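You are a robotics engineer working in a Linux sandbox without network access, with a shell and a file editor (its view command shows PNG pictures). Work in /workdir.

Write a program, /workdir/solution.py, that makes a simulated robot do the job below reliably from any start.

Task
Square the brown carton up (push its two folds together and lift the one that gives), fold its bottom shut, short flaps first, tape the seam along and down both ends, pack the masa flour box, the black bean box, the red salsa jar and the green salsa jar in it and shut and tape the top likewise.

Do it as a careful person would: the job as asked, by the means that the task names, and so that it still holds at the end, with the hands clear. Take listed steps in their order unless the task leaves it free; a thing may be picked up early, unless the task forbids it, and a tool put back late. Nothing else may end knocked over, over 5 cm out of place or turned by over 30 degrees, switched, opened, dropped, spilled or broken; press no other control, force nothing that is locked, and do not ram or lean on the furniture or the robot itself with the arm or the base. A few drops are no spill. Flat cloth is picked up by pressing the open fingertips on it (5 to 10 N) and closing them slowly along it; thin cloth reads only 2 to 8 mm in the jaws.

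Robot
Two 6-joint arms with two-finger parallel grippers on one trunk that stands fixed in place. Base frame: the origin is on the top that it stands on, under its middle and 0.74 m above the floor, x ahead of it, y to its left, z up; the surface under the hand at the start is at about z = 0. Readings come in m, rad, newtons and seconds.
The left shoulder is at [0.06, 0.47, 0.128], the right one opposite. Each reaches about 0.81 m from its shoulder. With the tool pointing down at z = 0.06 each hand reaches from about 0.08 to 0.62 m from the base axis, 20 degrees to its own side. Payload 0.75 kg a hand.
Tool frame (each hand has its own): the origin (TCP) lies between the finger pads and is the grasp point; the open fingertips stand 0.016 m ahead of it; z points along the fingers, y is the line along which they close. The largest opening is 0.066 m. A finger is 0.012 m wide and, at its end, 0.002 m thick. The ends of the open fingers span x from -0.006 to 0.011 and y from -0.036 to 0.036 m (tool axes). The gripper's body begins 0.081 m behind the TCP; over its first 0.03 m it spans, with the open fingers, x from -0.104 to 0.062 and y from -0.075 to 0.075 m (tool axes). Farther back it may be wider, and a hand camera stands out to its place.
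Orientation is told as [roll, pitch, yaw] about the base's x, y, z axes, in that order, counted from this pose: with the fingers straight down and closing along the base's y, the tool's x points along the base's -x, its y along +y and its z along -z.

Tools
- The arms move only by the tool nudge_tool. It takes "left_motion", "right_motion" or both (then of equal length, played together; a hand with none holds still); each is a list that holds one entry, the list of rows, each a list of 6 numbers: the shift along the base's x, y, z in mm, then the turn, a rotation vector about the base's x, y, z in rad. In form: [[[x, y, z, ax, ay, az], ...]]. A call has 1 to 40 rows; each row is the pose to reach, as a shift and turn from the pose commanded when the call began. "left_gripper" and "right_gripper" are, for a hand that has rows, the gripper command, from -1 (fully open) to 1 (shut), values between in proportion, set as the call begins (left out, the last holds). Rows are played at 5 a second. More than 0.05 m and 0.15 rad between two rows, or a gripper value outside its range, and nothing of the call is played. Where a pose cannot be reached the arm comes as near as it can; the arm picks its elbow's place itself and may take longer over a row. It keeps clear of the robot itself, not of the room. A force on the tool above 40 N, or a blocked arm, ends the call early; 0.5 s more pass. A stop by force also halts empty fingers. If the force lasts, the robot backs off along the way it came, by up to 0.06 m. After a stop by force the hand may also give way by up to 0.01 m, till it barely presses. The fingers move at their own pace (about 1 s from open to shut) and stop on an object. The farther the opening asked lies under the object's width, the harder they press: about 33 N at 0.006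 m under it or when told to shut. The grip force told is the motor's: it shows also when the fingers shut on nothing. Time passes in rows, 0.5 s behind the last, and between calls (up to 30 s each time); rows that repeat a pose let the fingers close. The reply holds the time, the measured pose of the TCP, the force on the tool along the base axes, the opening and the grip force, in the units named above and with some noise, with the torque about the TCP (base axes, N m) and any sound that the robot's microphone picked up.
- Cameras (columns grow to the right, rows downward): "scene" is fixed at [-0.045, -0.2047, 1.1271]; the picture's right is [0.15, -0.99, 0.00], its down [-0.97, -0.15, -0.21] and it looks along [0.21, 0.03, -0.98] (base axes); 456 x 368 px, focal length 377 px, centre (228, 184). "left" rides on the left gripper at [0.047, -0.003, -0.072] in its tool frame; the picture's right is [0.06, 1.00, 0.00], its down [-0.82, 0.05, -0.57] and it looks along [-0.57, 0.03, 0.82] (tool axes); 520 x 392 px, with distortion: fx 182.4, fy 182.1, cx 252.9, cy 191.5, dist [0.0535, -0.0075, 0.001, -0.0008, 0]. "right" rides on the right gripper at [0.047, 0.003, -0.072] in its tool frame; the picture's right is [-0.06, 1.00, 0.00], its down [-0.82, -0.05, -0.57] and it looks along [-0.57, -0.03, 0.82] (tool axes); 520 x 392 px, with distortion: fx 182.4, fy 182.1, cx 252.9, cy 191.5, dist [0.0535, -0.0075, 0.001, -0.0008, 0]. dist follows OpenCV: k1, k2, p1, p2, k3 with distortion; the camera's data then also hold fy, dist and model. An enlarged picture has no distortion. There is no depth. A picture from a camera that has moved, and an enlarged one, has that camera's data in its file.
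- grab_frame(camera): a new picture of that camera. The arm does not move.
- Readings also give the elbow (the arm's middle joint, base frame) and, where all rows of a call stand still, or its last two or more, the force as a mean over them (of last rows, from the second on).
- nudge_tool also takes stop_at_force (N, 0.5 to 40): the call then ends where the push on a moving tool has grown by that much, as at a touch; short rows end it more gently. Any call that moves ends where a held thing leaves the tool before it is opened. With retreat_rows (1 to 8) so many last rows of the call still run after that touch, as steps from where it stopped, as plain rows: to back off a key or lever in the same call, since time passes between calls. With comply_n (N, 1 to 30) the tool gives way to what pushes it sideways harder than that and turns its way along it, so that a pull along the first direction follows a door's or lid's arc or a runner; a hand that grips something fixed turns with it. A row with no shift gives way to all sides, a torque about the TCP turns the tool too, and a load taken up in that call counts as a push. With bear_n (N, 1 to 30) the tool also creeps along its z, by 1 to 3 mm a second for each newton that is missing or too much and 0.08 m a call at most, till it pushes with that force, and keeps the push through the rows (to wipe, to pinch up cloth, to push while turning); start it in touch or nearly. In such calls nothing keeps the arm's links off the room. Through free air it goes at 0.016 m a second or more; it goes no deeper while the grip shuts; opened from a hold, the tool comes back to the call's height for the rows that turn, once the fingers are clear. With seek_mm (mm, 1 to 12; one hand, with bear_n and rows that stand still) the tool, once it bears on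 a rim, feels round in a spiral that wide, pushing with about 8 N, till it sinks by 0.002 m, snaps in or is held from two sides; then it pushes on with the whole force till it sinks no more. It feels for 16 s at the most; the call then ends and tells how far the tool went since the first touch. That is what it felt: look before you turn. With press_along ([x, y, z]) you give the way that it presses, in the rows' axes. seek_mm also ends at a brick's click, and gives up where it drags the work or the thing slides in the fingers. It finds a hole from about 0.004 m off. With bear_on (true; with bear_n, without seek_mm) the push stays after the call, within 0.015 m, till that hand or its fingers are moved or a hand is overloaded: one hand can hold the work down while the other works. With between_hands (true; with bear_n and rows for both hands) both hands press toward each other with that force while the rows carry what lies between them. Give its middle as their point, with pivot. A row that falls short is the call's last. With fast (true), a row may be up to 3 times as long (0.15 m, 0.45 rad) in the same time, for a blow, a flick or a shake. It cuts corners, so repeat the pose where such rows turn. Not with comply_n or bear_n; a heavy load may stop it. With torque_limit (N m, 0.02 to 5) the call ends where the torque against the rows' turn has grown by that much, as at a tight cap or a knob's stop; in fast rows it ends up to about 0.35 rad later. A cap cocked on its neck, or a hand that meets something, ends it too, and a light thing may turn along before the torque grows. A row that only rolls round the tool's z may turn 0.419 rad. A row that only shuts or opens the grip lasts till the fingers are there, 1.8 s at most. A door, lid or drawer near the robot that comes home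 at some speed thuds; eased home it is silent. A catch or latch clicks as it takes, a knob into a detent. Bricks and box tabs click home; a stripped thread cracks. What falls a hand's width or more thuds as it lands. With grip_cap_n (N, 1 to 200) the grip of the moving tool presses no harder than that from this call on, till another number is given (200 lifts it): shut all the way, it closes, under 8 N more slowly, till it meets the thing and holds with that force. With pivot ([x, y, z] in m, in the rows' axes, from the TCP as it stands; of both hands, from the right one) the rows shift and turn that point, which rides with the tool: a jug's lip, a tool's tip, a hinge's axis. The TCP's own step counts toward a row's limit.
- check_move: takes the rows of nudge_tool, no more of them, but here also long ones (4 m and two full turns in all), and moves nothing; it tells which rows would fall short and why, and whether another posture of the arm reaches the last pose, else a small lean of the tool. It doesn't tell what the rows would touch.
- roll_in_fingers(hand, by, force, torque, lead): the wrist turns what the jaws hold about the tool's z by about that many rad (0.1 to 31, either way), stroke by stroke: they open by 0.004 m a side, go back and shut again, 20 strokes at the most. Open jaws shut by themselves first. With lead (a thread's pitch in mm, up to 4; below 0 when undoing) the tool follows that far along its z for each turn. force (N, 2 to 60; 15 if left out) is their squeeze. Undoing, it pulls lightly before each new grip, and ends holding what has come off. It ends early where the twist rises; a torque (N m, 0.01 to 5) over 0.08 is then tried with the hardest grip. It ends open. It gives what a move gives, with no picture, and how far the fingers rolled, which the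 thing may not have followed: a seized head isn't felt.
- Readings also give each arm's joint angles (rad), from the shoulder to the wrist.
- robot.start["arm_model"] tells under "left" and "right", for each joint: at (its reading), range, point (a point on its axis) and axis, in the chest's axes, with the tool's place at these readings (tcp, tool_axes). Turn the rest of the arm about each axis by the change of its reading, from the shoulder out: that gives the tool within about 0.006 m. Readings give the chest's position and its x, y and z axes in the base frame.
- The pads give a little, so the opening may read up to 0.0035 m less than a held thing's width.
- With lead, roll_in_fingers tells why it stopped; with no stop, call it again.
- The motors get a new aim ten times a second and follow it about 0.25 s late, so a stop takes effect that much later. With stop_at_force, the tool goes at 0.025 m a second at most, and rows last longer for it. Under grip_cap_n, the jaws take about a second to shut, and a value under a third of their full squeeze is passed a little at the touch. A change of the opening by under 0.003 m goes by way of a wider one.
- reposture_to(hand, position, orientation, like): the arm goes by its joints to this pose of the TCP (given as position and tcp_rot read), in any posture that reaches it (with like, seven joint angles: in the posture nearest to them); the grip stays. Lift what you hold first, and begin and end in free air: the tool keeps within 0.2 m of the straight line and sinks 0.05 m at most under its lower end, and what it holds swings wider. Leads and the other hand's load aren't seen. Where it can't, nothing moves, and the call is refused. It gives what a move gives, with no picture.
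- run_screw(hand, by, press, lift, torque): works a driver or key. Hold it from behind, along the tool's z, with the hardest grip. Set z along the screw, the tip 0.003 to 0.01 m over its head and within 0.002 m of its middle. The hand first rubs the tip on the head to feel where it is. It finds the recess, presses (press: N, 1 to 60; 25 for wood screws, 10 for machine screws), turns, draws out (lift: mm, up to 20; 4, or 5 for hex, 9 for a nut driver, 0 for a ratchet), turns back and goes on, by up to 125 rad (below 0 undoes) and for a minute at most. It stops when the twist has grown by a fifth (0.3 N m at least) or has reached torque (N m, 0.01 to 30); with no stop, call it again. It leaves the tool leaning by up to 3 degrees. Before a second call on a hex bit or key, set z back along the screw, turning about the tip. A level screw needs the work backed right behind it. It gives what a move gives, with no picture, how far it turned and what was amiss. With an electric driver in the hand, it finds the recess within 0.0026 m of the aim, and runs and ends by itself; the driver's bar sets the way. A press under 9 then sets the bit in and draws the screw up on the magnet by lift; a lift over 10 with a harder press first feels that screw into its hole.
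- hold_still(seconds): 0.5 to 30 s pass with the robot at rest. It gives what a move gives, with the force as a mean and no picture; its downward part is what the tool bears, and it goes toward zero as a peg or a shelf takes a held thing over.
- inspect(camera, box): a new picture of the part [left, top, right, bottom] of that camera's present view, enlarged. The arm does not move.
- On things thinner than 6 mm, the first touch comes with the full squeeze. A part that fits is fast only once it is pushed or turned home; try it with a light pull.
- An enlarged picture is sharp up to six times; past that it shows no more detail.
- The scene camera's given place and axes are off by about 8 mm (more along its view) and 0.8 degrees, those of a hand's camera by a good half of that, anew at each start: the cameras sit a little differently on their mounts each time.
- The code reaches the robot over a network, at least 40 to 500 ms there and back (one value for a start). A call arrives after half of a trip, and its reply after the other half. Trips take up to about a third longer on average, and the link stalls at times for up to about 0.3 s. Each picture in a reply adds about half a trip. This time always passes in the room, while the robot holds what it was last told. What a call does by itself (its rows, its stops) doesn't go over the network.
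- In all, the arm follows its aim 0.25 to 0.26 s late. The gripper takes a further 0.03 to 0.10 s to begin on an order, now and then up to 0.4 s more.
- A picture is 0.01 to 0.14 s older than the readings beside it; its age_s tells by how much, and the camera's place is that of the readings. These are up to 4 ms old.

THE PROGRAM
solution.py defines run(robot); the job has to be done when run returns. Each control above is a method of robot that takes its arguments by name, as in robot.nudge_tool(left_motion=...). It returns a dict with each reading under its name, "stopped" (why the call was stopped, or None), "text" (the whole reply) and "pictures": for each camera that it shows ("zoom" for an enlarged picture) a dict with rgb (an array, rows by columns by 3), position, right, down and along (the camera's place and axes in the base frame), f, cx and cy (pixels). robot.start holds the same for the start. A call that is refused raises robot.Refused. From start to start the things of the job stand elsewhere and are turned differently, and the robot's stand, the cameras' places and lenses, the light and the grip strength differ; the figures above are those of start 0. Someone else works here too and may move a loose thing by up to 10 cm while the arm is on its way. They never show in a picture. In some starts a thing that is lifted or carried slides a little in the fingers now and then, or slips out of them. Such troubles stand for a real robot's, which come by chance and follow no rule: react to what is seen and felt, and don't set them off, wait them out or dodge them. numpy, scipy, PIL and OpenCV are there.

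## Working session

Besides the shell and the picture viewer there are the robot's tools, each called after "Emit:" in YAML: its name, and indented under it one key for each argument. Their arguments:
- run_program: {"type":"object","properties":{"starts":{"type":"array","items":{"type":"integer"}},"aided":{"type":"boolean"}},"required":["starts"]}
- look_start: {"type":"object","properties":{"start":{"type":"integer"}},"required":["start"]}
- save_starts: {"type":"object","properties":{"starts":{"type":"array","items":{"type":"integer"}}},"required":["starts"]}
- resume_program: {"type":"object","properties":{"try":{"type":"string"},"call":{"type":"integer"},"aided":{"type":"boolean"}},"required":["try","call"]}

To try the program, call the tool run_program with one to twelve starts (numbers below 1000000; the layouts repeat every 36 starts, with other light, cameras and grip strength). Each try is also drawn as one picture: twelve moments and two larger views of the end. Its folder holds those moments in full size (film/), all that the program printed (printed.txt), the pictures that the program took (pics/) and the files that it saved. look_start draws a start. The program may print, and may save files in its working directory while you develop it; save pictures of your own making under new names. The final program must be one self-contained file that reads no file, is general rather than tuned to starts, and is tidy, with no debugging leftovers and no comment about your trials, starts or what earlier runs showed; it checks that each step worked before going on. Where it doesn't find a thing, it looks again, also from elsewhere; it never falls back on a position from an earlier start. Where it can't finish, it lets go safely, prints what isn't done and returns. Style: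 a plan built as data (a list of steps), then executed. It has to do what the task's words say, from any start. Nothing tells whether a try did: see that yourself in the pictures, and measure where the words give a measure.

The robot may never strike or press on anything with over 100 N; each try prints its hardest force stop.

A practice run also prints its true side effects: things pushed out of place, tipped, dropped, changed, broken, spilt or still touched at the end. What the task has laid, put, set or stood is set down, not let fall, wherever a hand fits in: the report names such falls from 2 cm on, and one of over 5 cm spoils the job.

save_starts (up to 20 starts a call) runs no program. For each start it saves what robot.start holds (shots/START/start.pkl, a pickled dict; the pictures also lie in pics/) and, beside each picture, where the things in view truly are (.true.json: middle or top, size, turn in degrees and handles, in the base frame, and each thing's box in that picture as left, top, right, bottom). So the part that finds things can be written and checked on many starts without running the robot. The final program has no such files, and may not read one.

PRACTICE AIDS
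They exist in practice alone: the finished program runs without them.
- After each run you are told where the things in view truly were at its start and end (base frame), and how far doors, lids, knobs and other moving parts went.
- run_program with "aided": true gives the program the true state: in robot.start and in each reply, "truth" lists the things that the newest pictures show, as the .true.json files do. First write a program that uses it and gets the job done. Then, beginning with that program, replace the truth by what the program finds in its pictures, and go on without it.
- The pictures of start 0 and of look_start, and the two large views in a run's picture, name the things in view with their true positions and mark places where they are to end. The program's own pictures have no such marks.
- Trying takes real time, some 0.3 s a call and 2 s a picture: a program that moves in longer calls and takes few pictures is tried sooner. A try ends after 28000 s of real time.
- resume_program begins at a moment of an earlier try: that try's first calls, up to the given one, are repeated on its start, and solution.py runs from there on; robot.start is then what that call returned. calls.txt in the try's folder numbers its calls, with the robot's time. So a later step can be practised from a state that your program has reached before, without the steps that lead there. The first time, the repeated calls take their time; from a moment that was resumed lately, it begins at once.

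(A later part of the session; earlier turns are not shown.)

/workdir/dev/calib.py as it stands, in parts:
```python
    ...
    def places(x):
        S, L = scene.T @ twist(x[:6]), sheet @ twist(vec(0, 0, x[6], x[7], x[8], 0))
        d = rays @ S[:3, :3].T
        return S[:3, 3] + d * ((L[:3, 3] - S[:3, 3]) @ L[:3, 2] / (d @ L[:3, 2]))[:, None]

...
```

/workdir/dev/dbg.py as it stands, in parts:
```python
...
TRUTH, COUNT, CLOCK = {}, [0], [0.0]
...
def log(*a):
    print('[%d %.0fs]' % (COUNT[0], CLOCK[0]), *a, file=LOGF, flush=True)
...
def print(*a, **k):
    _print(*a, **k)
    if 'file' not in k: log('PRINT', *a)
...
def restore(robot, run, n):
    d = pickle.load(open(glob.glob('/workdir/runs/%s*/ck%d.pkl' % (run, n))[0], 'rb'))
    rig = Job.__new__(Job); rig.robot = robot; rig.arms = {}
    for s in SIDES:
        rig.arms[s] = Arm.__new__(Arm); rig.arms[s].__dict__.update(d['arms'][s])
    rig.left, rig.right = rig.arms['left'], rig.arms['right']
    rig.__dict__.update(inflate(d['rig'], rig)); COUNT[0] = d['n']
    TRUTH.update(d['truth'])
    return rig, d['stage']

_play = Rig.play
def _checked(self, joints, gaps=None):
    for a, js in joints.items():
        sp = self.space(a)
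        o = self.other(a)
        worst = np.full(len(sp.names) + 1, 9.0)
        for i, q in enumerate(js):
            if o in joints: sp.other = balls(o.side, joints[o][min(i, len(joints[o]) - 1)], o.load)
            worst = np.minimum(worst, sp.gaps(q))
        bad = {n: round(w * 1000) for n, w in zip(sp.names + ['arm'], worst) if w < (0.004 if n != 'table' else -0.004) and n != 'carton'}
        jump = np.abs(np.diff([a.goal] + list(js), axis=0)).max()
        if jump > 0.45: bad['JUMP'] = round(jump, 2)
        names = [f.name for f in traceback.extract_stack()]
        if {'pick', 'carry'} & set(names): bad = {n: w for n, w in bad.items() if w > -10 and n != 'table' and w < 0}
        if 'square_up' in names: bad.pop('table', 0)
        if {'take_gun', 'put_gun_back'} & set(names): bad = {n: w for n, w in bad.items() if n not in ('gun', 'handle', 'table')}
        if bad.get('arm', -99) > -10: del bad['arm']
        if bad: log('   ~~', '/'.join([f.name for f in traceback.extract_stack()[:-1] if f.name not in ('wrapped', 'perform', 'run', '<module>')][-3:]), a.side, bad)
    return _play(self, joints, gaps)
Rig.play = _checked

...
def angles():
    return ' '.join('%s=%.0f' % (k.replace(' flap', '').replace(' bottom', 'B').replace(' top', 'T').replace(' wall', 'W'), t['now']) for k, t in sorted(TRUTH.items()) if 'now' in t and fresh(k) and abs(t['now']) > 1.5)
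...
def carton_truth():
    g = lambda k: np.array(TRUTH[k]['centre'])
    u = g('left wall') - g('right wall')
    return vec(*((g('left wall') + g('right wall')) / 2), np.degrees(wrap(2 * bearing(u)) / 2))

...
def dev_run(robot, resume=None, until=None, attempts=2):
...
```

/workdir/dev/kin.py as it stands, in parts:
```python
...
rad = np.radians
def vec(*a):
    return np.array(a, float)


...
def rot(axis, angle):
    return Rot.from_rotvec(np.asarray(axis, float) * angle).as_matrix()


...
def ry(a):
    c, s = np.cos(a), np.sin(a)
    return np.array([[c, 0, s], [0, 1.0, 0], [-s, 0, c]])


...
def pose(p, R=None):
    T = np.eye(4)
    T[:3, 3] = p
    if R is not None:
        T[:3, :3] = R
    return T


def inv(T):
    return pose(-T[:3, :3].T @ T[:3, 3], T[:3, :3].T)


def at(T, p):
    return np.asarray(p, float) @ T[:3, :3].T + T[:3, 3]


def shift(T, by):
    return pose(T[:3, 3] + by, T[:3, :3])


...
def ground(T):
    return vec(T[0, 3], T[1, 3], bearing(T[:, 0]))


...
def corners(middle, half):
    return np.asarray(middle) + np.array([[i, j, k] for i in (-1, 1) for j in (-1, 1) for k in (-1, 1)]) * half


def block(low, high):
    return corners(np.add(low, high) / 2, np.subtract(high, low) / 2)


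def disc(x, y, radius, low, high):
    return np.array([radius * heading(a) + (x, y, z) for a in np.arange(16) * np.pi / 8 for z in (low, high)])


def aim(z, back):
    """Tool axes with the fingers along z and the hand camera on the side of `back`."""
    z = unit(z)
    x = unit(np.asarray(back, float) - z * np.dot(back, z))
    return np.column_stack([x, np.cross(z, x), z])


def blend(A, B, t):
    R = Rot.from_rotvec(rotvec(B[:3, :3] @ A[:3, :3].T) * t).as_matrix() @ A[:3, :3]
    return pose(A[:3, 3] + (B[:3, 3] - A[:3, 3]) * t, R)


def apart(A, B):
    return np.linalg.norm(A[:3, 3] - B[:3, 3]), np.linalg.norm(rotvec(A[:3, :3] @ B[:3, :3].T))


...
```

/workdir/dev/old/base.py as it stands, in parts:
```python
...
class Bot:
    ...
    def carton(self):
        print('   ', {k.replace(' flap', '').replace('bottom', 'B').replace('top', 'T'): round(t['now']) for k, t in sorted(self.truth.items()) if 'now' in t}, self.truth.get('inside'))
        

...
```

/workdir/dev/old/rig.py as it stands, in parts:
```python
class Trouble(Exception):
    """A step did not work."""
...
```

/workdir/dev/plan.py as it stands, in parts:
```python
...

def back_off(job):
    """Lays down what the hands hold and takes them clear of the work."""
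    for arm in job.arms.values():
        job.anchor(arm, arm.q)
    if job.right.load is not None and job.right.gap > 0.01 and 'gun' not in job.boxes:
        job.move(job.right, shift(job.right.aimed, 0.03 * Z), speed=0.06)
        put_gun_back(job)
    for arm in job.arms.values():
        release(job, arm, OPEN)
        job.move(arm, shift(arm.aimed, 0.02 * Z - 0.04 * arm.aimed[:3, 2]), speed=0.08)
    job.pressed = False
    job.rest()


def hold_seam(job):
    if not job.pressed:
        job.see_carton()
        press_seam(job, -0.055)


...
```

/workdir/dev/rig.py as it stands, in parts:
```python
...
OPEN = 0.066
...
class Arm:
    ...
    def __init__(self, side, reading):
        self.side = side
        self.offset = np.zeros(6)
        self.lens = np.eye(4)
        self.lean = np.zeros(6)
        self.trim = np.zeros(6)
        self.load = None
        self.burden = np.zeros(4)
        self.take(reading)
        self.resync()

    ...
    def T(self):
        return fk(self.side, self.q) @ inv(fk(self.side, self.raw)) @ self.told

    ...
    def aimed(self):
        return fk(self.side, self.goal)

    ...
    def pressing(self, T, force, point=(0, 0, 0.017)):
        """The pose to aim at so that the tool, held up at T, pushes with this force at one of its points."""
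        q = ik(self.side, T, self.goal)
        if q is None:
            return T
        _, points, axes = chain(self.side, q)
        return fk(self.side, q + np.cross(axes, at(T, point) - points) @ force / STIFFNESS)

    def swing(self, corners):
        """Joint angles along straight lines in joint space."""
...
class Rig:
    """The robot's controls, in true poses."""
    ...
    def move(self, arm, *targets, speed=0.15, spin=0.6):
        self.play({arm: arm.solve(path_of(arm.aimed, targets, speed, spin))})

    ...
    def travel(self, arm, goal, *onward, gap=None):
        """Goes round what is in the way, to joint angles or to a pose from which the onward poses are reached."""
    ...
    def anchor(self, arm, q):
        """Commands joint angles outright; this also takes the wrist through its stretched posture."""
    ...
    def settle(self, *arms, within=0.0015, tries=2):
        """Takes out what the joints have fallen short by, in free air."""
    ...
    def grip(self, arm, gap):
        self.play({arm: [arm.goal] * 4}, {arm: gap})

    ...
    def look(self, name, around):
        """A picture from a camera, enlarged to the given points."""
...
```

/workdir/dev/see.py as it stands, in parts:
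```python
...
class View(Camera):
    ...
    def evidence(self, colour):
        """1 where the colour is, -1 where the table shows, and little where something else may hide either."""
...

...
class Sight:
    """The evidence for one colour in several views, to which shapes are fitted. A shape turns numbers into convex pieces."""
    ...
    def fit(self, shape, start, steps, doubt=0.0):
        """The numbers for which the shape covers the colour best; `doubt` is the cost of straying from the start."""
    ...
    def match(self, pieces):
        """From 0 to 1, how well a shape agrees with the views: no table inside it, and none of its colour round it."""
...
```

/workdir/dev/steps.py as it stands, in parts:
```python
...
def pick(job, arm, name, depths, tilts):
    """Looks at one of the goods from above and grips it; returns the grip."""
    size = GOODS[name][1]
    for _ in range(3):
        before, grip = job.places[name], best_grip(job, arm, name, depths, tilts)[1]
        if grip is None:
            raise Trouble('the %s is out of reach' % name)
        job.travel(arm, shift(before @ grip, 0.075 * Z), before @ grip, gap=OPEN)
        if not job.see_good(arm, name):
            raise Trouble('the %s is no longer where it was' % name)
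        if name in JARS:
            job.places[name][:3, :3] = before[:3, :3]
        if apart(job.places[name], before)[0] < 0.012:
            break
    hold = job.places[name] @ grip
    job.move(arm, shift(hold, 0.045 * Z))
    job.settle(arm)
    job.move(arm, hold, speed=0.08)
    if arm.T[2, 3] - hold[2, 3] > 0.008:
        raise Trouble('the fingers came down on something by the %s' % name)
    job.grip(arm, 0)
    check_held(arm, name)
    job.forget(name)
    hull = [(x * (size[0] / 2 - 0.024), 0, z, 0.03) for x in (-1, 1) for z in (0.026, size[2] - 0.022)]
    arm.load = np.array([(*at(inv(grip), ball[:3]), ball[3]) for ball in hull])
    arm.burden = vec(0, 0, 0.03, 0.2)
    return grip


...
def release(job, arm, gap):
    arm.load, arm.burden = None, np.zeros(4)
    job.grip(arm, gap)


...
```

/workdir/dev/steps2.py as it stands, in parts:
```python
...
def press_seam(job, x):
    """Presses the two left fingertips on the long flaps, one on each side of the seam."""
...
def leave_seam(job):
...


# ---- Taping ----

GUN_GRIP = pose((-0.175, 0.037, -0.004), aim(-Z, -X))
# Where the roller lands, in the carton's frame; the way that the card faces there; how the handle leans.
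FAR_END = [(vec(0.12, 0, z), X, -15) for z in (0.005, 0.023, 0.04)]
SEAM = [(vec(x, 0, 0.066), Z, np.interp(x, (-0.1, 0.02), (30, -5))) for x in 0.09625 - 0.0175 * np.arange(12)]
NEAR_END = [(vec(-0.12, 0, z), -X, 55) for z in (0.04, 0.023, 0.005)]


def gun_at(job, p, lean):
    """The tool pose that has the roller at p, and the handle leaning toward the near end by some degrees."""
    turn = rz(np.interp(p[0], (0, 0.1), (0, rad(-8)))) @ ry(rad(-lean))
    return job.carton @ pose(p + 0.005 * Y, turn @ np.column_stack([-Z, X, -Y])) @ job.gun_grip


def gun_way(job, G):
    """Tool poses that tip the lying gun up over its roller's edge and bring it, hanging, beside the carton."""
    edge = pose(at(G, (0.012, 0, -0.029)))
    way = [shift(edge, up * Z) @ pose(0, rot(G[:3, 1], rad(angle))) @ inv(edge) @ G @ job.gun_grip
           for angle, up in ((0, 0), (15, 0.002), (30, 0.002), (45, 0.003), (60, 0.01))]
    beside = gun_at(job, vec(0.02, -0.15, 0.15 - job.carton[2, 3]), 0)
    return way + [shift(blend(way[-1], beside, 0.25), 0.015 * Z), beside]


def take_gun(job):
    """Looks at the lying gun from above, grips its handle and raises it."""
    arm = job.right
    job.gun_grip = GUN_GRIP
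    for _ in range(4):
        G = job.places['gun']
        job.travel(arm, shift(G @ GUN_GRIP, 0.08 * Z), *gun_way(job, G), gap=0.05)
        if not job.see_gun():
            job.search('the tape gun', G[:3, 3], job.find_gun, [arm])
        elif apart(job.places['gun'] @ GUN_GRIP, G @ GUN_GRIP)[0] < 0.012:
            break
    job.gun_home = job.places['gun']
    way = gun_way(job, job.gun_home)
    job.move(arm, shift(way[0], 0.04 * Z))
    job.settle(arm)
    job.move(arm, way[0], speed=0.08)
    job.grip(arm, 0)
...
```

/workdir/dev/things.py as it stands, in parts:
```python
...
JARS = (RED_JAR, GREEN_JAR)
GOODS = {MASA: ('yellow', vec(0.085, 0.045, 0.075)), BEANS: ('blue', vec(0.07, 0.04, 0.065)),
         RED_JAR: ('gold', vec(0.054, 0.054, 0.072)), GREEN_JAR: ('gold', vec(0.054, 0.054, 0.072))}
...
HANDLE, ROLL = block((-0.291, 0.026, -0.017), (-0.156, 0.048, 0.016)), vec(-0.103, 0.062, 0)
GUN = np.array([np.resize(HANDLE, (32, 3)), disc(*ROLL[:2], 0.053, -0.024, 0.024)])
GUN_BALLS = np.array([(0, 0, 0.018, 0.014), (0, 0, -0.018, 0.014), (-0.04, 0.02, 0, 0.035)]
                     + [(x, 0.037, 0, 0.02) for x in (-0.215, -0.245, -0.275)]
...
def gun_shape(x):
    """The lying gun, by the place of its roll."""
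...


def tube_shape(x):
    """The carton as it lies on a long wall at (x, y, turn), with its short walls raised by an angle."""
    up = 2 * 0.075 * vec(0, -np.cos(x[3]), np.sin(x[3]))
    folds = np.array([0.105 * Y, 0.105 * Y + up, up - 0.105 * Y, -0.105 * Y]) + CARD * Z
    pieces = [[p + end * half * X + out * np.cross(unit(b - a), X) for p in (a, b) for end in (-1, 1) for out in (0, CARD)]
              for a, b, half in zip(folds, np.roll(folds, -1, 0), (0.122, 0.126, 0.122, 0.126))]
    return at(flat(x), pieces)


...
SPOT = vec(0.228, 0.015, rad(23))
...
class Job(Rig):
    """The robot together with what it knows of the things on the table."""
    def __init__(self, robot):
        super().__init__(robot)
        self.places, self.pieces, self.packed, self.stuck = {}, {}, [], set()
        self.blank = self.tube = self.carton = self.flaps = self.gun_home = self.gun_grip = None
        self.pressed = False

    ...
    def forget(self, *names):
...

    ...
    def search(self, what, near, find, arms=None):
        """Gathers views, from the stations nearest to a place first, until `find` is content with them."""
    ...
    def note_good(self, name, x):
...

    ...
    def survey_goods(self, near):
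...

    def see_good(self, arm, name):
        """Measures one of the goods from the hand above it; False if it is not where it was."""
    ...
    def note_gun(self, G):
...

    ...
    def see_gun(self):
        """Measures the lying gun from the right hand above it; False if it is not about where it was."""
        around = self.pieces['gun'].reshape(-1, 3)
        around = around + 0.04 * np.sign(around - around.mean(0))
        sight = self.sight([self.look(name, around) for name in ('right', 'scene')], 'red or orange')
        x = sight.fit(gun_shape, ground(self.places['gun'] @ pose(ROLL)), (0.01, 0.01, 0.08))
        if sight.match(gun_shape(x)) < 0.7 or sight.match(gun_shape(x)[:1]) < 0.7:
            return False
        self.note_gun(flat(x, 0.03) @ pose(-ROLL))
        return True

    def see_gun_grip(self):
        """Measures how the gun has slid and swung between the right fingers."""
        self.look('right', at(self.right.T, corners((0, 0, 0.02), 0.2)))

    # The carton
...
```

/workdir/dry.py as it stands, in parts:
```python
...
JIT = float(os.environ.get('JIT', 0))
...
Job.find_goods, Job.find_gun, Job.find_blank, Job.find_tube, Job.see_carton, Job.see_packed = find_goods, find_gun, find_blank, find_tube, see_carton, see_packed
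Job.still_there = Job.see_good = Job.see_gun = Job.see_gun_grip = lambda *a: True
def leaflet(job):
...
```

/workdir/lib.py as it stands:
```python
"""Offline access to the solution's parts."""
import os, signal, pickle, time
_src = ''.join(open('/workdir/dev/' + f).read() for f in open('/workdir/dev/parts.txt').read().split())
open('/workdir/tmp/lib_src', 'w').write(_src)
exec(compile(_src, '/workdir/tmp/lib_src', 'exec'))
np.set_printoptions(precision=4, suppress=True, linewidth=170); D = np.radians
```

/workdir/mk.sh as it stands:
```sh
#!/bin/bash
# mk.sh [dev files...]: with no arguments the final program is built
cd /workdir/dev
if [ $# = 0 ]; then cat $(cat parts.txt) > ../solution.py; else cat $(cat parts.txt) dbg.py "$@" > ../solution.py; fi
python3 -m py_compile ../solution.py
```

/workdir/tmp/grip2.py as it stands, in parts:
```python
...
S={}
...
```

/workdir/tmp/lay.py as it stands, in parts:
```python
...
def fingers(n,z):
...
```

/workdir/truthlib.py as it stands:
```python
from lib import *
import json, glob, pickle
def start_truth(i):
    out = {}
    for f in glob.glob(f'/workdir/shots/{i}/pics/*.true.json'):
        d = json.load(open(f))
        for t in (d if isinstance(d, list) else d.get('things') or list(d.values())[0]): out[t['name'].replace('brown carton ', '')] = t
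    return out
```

View /workdir/tmp/m.png

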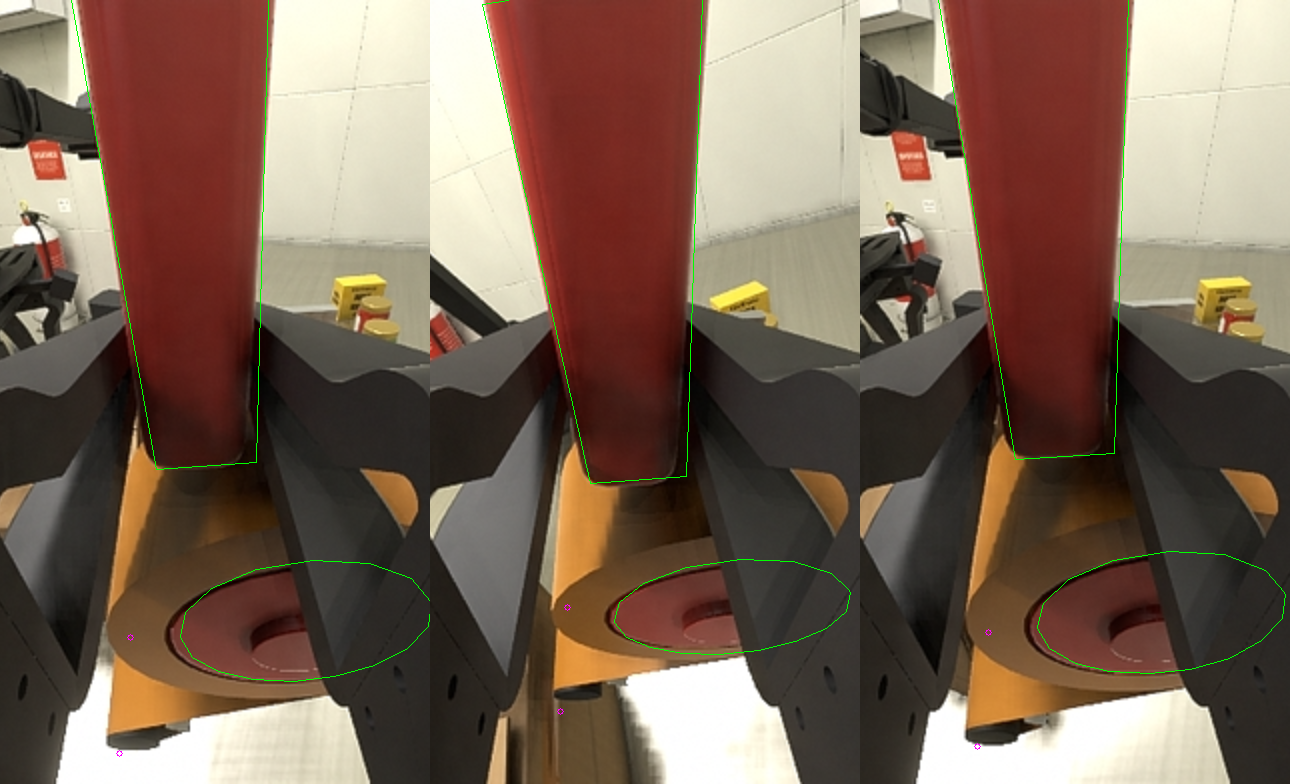

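```bash
cd /workdir && cat >> tmp/grip2.py <<'E'
print()
def grip_of(x): return pose(GUN_GRIP[:3,3] + vec(x[0],0,x[1]), ry(x[2]) @ GUN_GRIP[:3,:3])
def shape(x, end=-0.171, r=0.037, k=0.021, w=0.011, top=-0.25): return at(inv(grip_of(x)), np.array([np.resize(block((top,0.037-w+x[3],-0.017),(end,0.037+w+x[3],0.016)),(32,3)), disc(ROLL[0], ROLL[1]+(x[4] if len(x)>4 else 0), r, k-0.0005, k)]))
for par in ((-0.171,0.037,0.021,0.011),(-0.169,0.037,0.022,0.011),(-0.167,0.037,0.023,0.0105),(-0.171,0.037,0.021,0.0107,-0.205)):
 for steps in ((0.004,0.003,0.05,0.001),(0.004,0.003,0.05,0.001,0.002)):
  print(par, len(steps))
  for n,s in S.items():
    x = s.fit(lambda x: shape(x,*par),np.zeros(len(steps)),steps); B = GUN_GRIP @ inv(grip_of(x))
    print('  ', n, (x*(1000,1000,57.3,1000,1000)[:len(x)]).round(1), round(s.match(shape(x,*par)),2), 'roller', (at(B,(0,0,0))*1000).round(1))
E
python3 tmp/grip2.py | tail -32
```

```text
(-0.171, 0.037, 0.021, 0.011) 4
   259 [-13.    5.5   1.7  -1.7] 0.94 roller [12.9  0.   0.2]
   275 [-16.1   3.6  -3.6  -2.5] 0.93 roller [ 15.7   0.  -15.8]
   299 [-11.9   7.5   1.7  -1.5] 0.95 roller [11.9  0.  -1.9]
(-0.171, 0.037, 0.021, 0.011) 5
   259 [-13.4   5.6   1.7  -1.7  -1. ] 0.94 roller [13.3  0.  -0.1]
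   275 [-16.    3.9  -3.9  -2.5   2.7] 0.93 roller [ 15.6   0.  -16.8]
   299 [-12.9   7.8   1.6  -1.5  -1.4] 0.95 roller [12.9  0.  -2.5]
(-0.169, 0.037, 0.022, 0.011) 4
   259 [-11.5   5.6   1.6  -1.7] 0.94 roller [11.4  0.  -0.4]
   275 [-15.7   4.7  -4.9  -2.4] 0.93 roller [ 15.    0.  -20.9]
   299 [-10.1   7.6   1.6  -1.5] 0.94 roller [10.1  0.  -2.4]
(-0.169, 0.037, 0.022, 0.011) 5
   259 [-11.4   5.7   1.6  -1.7  -0.9] 0.94 roller [11.4  0.  -0.7]
   275 [-15.9   4.3  -4.4  -2.4   2.7] 0.94 roller [ 15.3   0.  -18.8]
   299 [-10.9   7.8   1.5  -1.5  -1.2] 0.94 roller [10.9  0.  -3. ]
(-0.167, 0.037, 0.023, 0.0105) 4
   259 [-7.1  3.5  0.7 -1.7] 0.94 roller [ 7.1  0.  -1.1]
   275 [-13.8   3.4  -5.8  -2.4] 0.93 roller [ 12.9   0.  -22.4]
   299 [-6.9  5.6  0.6 -1.6] 0.94 roller [ 6.9  0.  -3.8]
(-0.167, 0.037, 0.023, 0.0105) 5
   259 [-6.9  3.5  0.7 -1.7 -0.5] 0.94 roller [ 6.9  0.  -1.4]
   275 [-13.3   3.   -5.7  -2.4   2.2] 0.93 roller [ 12.5   0.  -21.7]
   299 [-7.6  5.7  0.4 -1.5 -0.7] 0.94 roller [ 7.6  0.  -4.4]
(-0.171, 0.037, 0.021, 0.0107, -0.205) 4
   259 [ 25.2 -12.1  -1.6  -5.2] 0.61 roller [-24.9   0.    7.9]
   275 [27.8 -9.8 -5.8 -5.1] 0.64 roller [-27.1   0.   -5.1]
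   299 [ 25.7 -10.6  -1.9  -5.1] 0.61 roller [-25.3   0.    5.5]
(-0.171, 0.037, 0.021, 0.0107, -0.205) 5
   259 [ 24.8 -13.   -0.6  -5.2   0.9] 0.61 roller [-24.6   0.   11.4]
   275 [27.1 -9.8 -4.  -4.8  5.2] 0.67 roller [-26.5   0.   -0.6]
   299 [ 25.5 -11.1  -1.6  -5.2   2. ] 0.62 roller [-25.1   0.    6.8]
```

```bash
cd /workdir && python3 - <<'E'
import re
def sub(f, a, b, n=1):
    s = open('dev/'+f).read()
    assert s.count(a) >= 1, (f, a)
    open('dev/'+f,'w').write(s.replace(a, b) if n == 0 else s.replace(a, b, n))
sub('things.py', '''    def see_gun_grip(self):
        """Measures how the gun has slid and swung between the right fingers."""
        self.look('right', at(self.right.T, corners((0, 0, 0.02), 0.2)))
''', '''    def see_gun_grip(self, known=None):
        """Measures how the gun has slid and swung between the right fingers; a known grip sets the zero for that."""
        arm = self.right
        view = self.look('right', at(arm.T, corners((0, 0, 0.02), 0.2)))
        sight = Sight([view], 'red')
        sight.maps[0] += sight.maps[0].clip(0) - view.evidence('red or orange').clip(0)

        def shape(x):
            return at(arm.T @ inv(gun_grip_at(x)), GUN_RED + vec(x[3], 0)[:, None, None] * Y)

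        starts = [np.zeros(4)] if known is not None else [self.gun_seen + (0, 0, swing, 0) for swing in (0, -0.15, 0.15)]
        fits = (sight.fit(shape, start, (0.004, 0.003, 0.05, 0.001)) for start in starts)
        x = next((x for x in fits if sight.match(shape(x)) > 0.8), None)
        if x is None:
            raise Trouble('the tape gun does not sit well in the hand')
        if known is not None:
            self.gun_zero = x[:3] - known
        self.gun_seen, self.gun_grip = x, gun_grip_at(x[:3] - self.gun_zero)
        arm.load = np.c_[at(inv(self.gun_grip), GUN_BALLS[:, :3]), GUN_BALLS[:, 3]]
''')
sub('things.py', '''GUN_BALLS = ''', '''GUN_RED = np.array([np.resize(block((-0.25, 0.0267, -0.017), (-0.166, 0.0473, 0.016)), (32, 3)), disc(*ROLL[:2], 0.037, 0.023, 0.0235)])
GUN_GRIP = pose((-0.175, 0.037, -0.004), aim(-Z, -X))
GUN_BALLS = ''')
sub('things.py', '''def tube_shape(x):''', '''def gun_grip_at(x):
    """The tool's pose in the gun's frame after a slide along the handle, a slide across it and a swing."""
    return pose(GUN_GRIP[:3, 3] + (x[0], 0, x[1]), ry(x[2]) @ GUN_GRIP[:3, :3])


def tube_shape(x):''')
sub('things.py', "self.blank = self.tube = self.carton = self.flaps = self.gun_home = self.gun_grip = None\n",
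 "self.blank = self.tube = self.carton = self.flaps = None\n        self.gun_home = self.gun_grip = self.gun_seen = self.gun_zero = None\n")
sub('things.py', "if sight.match(gun_shape(x)) < 0.7 or sight.match(gun_shape(x)[:1]) < 0.7:", "if sight.match(gun_shape(x)) < 0.5 or sight.match(gun_shape(x)[:1]) < 0.7:")
s = open('dev/steps2.py').read()
i = s.index('# ---- Taping ----')
s = s[:i] + '''# ---- Taping ----

# Where the roller lands, in the carton's frame; the way that the card faces there; how the handle leans.
FAR_END = [(vec(0.12, 0, z), X, -5) for z in (0.005, 0.023, 0.04)]
SEAM = [(vec(x, 0, 0.066), Z, np.interp(x, (-0.1, 0.02, 0.1), (30, -5, 5))) for x in 0.09625 - 0.0175 * np.arange(12)]
NEAR_END = [(vec(-0.12, 0, z), -X, 55) for z in (0.04, 0.023, 0.005)]


def gun_at(job, p, lean):
    """The tool pose that has the roller at p, and the handle leaning toward the near end by some degrees."""
    toward_arm = rot(X, np.interp(p[0], (0.102, 0.114), (0, rad(10))))
    return job.carton @ pose(p + 0.005 * Y, toward_arm @ ry(rad(-lean)) @ np.column_stack([-Z, X, -Y])) @ job.gun_grip


def gun_way(job, G):
    """Tool poses that tip the lying gun up over its roller's edge and bring it, hanging, beside the carton."""
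    edge = pose(at(G, (0.012, 0, -0.029)))
    way = [shift(edge, up * Z) @ pose(0, rot(G[:3, 1], rad(angle))) @ inv(edge) @ G @ job.gun_grip
           for angle, up in ((0, 0), (15, 0.002), (30, 0.002), (45, 0.003), (60, 0.01))]
    beside = gun_at(job, vec(0.02, -0.15, 0.15 - job.carton[2, 3]), 0)
    return way + [shift(blend(way[-1], beside, 0.25), 0.015 * Z), beside]


def take_gun(job):
    """Looks at the lying gun from above, grips its handle and raises it."""
    arm = job.right
    job.gun_grip = GUN_GRIP
    for _ in range(4):
        G = job.places['gun']
        job.travel(arm, shift(G @ GUN_GRIP, 0.08 * Z), *gun_way(job, G), gap=0.05)
        if not job.see_gun():
            job.search('the tape gun', G[:3, 3], job.find_gun, [arm])
        elif apart(job.places['gun'] @ GUN_GRIP, G @ GUN_GRIP)[0] < 0.012:
            break
    G = job.places['gun']
    job.gun_home = G if job.gun_home is None else job.gun_home
    way = gun_way(job, G)
    job.move(arm, shift(way[0], 0.04 * Z))
    job.settle(arm)
    job.move(arm, way[0], speed=0.08)
    job.grip(arm, 0)
    check_gun(job)
    job.see_gun_grip((at(inv(G), arm.T[:3, 3]) - GUN_GRIP[:3, 3])[[0, 2, 1]] * (1, 1, 0))
    job.forget('gun', 'handle')
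    arm.holds, arm.burden = 'gun', vec(-0.06, 0, 0, 0.3)
    job.move(arm, *way[1:5], speed=0.1)
    arm.burden = vec(-0.06, 0, 0, 0.45)
    job.move(arm, *way[5:])


def check_gun(job):
    if abs(job.right.gap - 0.022) > 0.005:
        raise Trouble('the tape gun is not between the fingers')


def dab(job, p, normal, lean):
    """Presses the roller down on one place until tape is heard to come off the roll; False if it never is."""
    arm, along = job.right, np.cross(normal, Y)
    for force, aside, ahead in ((5, 0, 0), (7, 0, 0.004), (7, -0.007, -0.004), (7, 0.007, 0)):
        force += 2 * normal[2]
        spot, roller = p + aside * Y + ahead * along, inv(job.gun_grip)[:3, 3]
        off = gun_at(job, spot + 0.007 * normal, lean)
        on = arm.pressing(gun_at(job, spot - 0.001 * force * normal[0] * X, lean), -force * job.carton[:3, :3] @ normal, roller)
        job.move(arm, off, on, on, off, speed=0.06, spin=0.4)
        check_gun(job)
        if 'rip' in job.heard:
            return True
        job.see_gun_grip()
    return False


def lay(job, places, may_miss):
    """Sticks the tape down on a row of places."""
    for p, normal, lean in places:
        if tuple(p) not in job.stuck and dab(job, p, normal, lean):
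            job.stuck.add(tuple(p))
    if sum(tuple(p) not in job.stuck for p, _, _ in places) > may_miss:
        raise Trouble('the tape does not stick')


def tape(job):
    """Lays one strip up the far wall, along the seam and down the near wall, and tears it off."""
    arm = job.right

    def guide(*stops, speed=0.06):
        job.see_gun_grip()
        job.move(arm, *[gun_at(job, vec(x, y, z), lean) for x, y, z, lean in stops], speed=speed, spin=0.5)

    guide((0.06, -0.13, 0.08, 0), (0.125, -0.04, 0.08, 8), (0.135, 0, 0.06, 3), (0.132, 0, 0.005, -5), speed=0.1)
    job.settle(arm, within=0.003, tries=1)
    lay(job, FAR_END, 1)
    guide((0.127, 0, 0.058, 0), (0.12, 0, 0.077, 5), (0.098, 0, 0.076, 5))
    lay(job, SEAM[:5], 1)
    leave_seam(job)
    job.see_gun_grip()
    lay(job, SEAM[5:], 1)
    press_seam(job, 0.05)
    guide((-0.1, 0, 0.075, 35), (-0.126, 0, 0.072, 50), (-0.127, 0, 0.045, 55))
    lay(job, NEAR_END, 1)
    guide((-0.135, 0, 0.003, 55), (-0.145, 0, 0.003, 30), (-0.16, 0, 0.003, 15), (-0.16, -0.12, 0.05, 15))
    if 'snap' not in job.heard:
        raise Trouble('the tape was not heard to part')
    guide((-0.1, -0.15, 0.06, 10), speed=0.1)
    leave_seam(job)


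def put_gun_back(job):
    """Lays the gun down where it was taken from."""
    arm = job.right
    if arm.holds:
        job.travel(arm, *gun_way(job, job.gun_home)[:3:-1])
        job.see_gun_grip()
        way = gun_way(job, shift(job.gun_home, 0.001 * Z))
        job.move(arm, *way[:3:-1])
        arm.burden = vec(-0.06, 0, 0, 0.3)
        job.move(arm, *way[3::-1], speed=0.08)
        release(job, arm, 0.05)
        job.note_gun(job.gun_home)
        job.move(arm, shift(way[0], 0.08 * Z))
    if not job.see_gun() or apart(job.places['gun'], job.gun_home)[0] > 0.035:
        raise Trouble('the tape gun does not lie in its place')
'''
open('dev/steps2.py','w').write(s)
sub('rig.py', "        self.load = None\n", "        self.holds = self.load = None\n")
sub('steps.py', "    arm.load, arm.burden = None, np.zeros(4)\n", "    arm.holds, arm.load, arm.burden = None, None, np.zeros(4)\n")
sub('steps.py', "    arm.burden = vec(0, 0, 0.03, 0.2)\n", "    arm.holds, arm.burden = name, vec(0, 0, 0.03, 0.2)\n")
sub('steps.py', '''        if not job.see_good(arm, name):
            raise Trouble('the %s is no longer where it was' % name)
        if name in JARS:
            job.places[name][:3, :3] = before[:3, :3]
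        if apart(job.places[name], before)[0] < 0.012:
            break
    hold = job.places[name] @ grip
''', '''        if not job.see_good(arm, name):
            job.survey_goods(before[:3, 3])
            raise Trouble('the %s is no longer where it was' % name)
        if name in JARS:
            job.places[name][:3, :3] = before[:3, :3]
        if apart(job.places[name], before)[0] < 0.012:
            break
    hold = arm.took = job.places[name] @ grip
''')
sub('rig.py', "self.holds = self.load = None", "self.holds = self.took = self.load = None")
s = open('dev/plan.py').read()
i, j = s.index('def back_off'), s.index('def hold_seam')
s = s[:i] + '''def lay_down(job, arm):
    """Puts what a hand still holds back where it was taken from."""
    job.anchor(arm, arm.q)
    name = arm.holds
    if name == 'gun' and arm.gap > 0.01:
        put_gun_back(job)
    elif name in GOODS and arm.gap > 0.01:
        job.travel(arm, shift(arm.took, 0.03 * Z), arm.took)
        job.move(arm, arm.took, speed=0.05)
        job.note_good(name, ground(job.places[name]))


def let_go(job, arm):
    job.anchor(arm, arm.q)
    release(job, arm, OPEN)
    job.move(arm, shift(arm.aimed, 0.02 * Z - 0.04 * arm.aimed[:3, 2]), speed=0.08)


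def back_off(job):
    """Lays down what the hands hold and takes them clear of the work."""
    for step, *args in [(step, arm) for step in (lay_down, let_go) for arm in (job.right, job.left)] + [(Job.rest,)]:
        try:
            step(job, *args)
        except Trouble as trouble:
            print('While backing off: %s.' % trouble)
    job.pressed = False


''' + s[j:]
s = s.replace('''        try:
            back_off(job)
        except Trouble as trouble:
            print('Could not back off: %s.' % trouble)
''', '''        back_off(job)
''')
open('dev/plan.py','w').write(s)
# dbg: tracing
s = open('dev/dbg.py').read()
s = s.replace('''    return _play(self, joints, gaps)
Rig.play''', '''    out = _play(self, joints, gaps)
    if TRACE & {f.name for f in traceback.extract_stack()}:
        heard = self.heard; self.look('scene', corners(vec(0.23, 0, 0.1), 0.2))
        log('TRACE', np.round(carton_truth() * (1000, 1000, 1000, 1), 1).tolist() if 'left wall' in TRUTH else '', angles())
    return out
TRACE = set()
Rig.play''')
s = s.replace("    TRUTH.update(d['truth'])\n", "    TRUTH.update(d['truth'])\n    for o, ks in [(rig, 'gun_seen gun_zero')] + [(a, 'holds took') for a in rig.arms.values()]:\n        for k in ks.split(): o.__dict__.setdefault(k, None)\n")
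open('dev/dbg.py','w').write(s)
s = open('dry.py').read()
s = s.replace("Job.still_there = Job.see_good = Job.see_gun = Job.see_gun_grip = lambda *a: True", "Job.still_there = Job.see_good = Job.see_gun = lambda *a: True\ndef sgg(job, known=None):\n    job.gun_grip = gun_grip_at(JIT * RNG.uniform(-1, 1, 3) * (0.005, 0.003, 0.04)); job.right.load = np.c_[at(inv(job.gun_grip), GUN_BALLS[:, :3]), GUN_BALLS[:, 3]]\nJob.see_gun_grip = sgg\nif 'SPOT' in os.environ: SPOT[:] = eval(os.environ['SPOT']); SPOT[2] = rad(SPOT[2])")
open('dry.py','w').write(s)
E
(JIT=1 ./dry.py 0 1 2 6 9 > tmp/d1.txt 2>&1 &  JIT=1 SPOT='(0.228,0.003,21)' ./dry.py 0 1 2 6 9 > tmp/d2.txt 2>&1; wait); cat tmp/d1.txt; echo; cat tmp/d2.txt
```

```text
0 calls 314 time 830 5:crease_short_flaps/move:r:JUMP=0.48 10:spread/move:r:pole=0
1 calls 319 time 839 15:travel_both/trav:r:pole=-5 15:fold_short_flaps/move:r:pole=-4 15:press_seam/trav:l:pole=4
2 calls 330 time 869 10:spread/move:r:pole=-4
6 calls 345 time 904 4:travel_both/trav:l:left base=-4 4:stand_up/move:l:left base=-16 15:travel_both/trav:r:pole=-1 15:fold_short_flaps/move:r:pole=0 16:guide/move:r:leaflet=-7 16:dab/move:r:leaflet=-3 16:guide/move:r:pole=1 16:dab/move:r:pole=3
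9 calls 319 time 847 9:turn_over/move:r:handle=-1 15:travel_both/trav:r:pole=-2 15:fold_short_flaps/move:r:pole=-1 16:guide/move:r:pole=3
[0, 60, 71, 147, 235, 265, 313, 375, 462, 475, 513, 575, 603, 632, 659, 685, 741, 828, 841]

0 calls 314 time 830 10:spread/move:r:pole=-1
1 calls 319 time 843 15:travel_both/trav:r:pole=-5 15:fold_short_flaps/move:r:pole=-4 15:press_seam/trav:l:pole=4
2 calls 330 time 868 10:spread/move:r:pole=-5
6 calls 345 time 906 4:travel_both/trav:l:left base=-4 4:stand_up/move:l:left base=-16 15:travel_both/trav:r:pole=-2 15:fold_short_flaps/move:r:pole=-1 16:guide/move:r:leaflet=-2 16:dab/move:r:leaflet=2
9 calls 319 time 847 9:turn_over/move:r:handle=-9 15:travel_both/trav:r:pole=-3 15:fold_short_flaps/move:r:pole=-2
[0, 60, 71, 147, 235, 265, 314, 376, 464, 476, 514, 575, 604, 632, 659, 685, 742, 827, 840]
```

```bash
cd /workdir && cat > dev/go.py <<'E'


def run(robot):
    TRACE.update({'fold_long_flaps', 'fold_short_flaps'})
    dev_run(robot, resume=('060_start0', 179), until=9)
E
./mk.sh go.py; grep -c "" runs/060_start0/calls.txt; head -3 runs/062_start0/calls.txt; cat runs/062_start0/printed.txt | head; sed -n '176,182p' runs/060_start0/calls.txt
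```

```text
225
1 0.9 s reposture_to
2 2.9 s nudge_tool
3 4.0 s reposture_to
Could not tape the bottom: the tape does not stick.
Could not back off: the tape gun does not lie in its place.
Could not tape the bottom: the tape does not stick.
Could not back off: the right arm cannot reach [0.429 0.084 0.351].
Not done: tape the bottom 264
176 376.4 s nudge_tool
177 378.4 s nudge_tool
178 381.0 s nudge_tool
179 383.3 s nudge_tool
180 387.8 s nudge_tool
181 389.4 s reposture_to
182 391.9 s nudge_tool
```

Emit:
resume_program:
  try: "060_start0"
  call: 179
  aided: true

```text
start 0: the program ran to its end; ended at 592 s after 114 calls; force stops 0; side effects: none; picture: runs/063_start0/film.png
truly, at the start (base frame, m): masa flour box middle [0.235, 0.176, 0.038], turned 149.0 degrees; brown carton inside top [0.012, -0.191, 0.079], turned -89.0 degrees; black bean box middle [0.312, -0.132, 0.033], turned 86.0 degrees; red salsa jar middle [0.41, 0.084, 0.036], turned 130.0 degrees; green salsa jar middle [0.223, -0.033, 0.036], turned 179.0 degrees; red tape gun middle [0.328, -0.435, 0.029], turned -87.0 degrees; brown carton back top flap middle [0.147, -0.339, 0.011], turned to 0.0 degrees (shut 90.0, open 0.0); brown carton back wall middle [0.058, -0.34, 0.011], turned to 178.0 degrees (shut 90.0, open 0.0); brown carton front top flap middle [0.145, -0.189, 0.002], turned to 0.0 degrees (shut 90.0, open 0.0); brown carton left top flap middle [0.141, -0.159, 0.008], turned to 0.0 degrees (shut 90.0, open 0.0); brown carton back bottom flap middle [-0.031, -0.341, 0.011], turned to 0.0 degrees (shut 90.0, open 0.0); carton leaflet middle [0.603, -0.216, 0.133], turned -76.0 degrees; brown carton left wall middle [0.056, -0.16, 0.008],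 turned to 2.0 degrees (shut 90.0, open 0.0)
truly, at the end (base frame, m): brown carton middle [0.211, 0.04, 0.127], turned -154.0 degrees; masa flour box middle [0.399, 0.643, 0.038], turned -153.0 degrees; brown carton inside top [0.245, -0.028, 0.171], turned -154.0 degrees; black bean box middle [0.42, 0.352, 0.033], turned 163.0 degrees; red salsa jar middle [0.431, 0.549, 0.036], turned -177.0 degrees; green salsa jar middle [0.442, 0.451, 0.036], turned -111.0 degrees; red tape gun middle [0.326, -0.438, 0.029], turned -87.0 degrees; brown carton front bottom flap middle [0.222, 0.018, 0.206], turned to 40.2 degrees (shut 90.0, open 0.0); brown carton back wall middle [0.279, -0.097, 0.126], turned to 90.0 degrees (shut 90.0, open 0.0); brown carton back bottom flap middle [0.266, -0.071, 0.201], turned to 50.4 degrees (shut 90.0, open 0.0); brown carton right bottom flap middle [0.184, -0.059, 0.175], turned to 86.9 degrees (shut 90.0, open 0.0); brown carton left bottom flap middle [0.307, 0.002, 0.175], turned to 87.0 degrees (shut 90.0, open 0.0); brown carton right wall middle [0.149, -0.076, 0.126], turned to 90.0 degrees (shut 90.0, open 0.0); brown carton left wall middle [0.341, 0.019, 0.126], turned to 90.0 degrees (shut 90.0, open 0.0); brown carton back top flap middle [0.277, -0.094, 0.038], turned to 5.8 degrees (shut 90.0, open 0.0); brown carton right top flap middle [0.149, -0.076, 0.041], turned to 0.4 degrees (shut 90.0, open 0.0)
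truly, parts that move: brown carton back top flap turns from 90 (shut) to 0 (open) degrees: 0 at the start, 0 to 16.4 on the way, 5.8 at the end; brown carton back wall turns from 90 (shut) to 0 (open) degrees: 178 at the start, 88.2 to 178 on the way, 90 at the end; brown carton front top flap turns from 90 (shut) to 0 (open) degrees: 0 at the start, -3.7 to 2.5 on the way, -1.4 at the end; brown carton left top flap turns from 90 (shut) to 0 (open) degrees: 0 at the start, -0.3 to 0 on the way, -0.3 at the end; brown carton back bottom flap turns from 90 (shut) to 0 (open) degrees: 0 at the start, 0 to 90.9 on the way, 50.4 at the end; brown carton left wall turns from 90 (shut) to 0 (open) degrees: 2 at the start, 2 to 91.8 on the way, 90 at the end; brown carton right wall turns from 90 (shut) to 0 (open) degrees: 91.8 at the start, 90 to 91.8 on the way, 90 at the end; brown carton right bottom flap turns from 90 (shut) to 0 (open) degrees: 49.3 at the start, 49.3 to 101.9 on the way, 86.9 at the end
Could not tape the bottom: the tape does not stick.
Could not tape the bottom: the left arm cannot reach [ 0.193 -0.054  0.195].
Not done: tape the bottom 293
```

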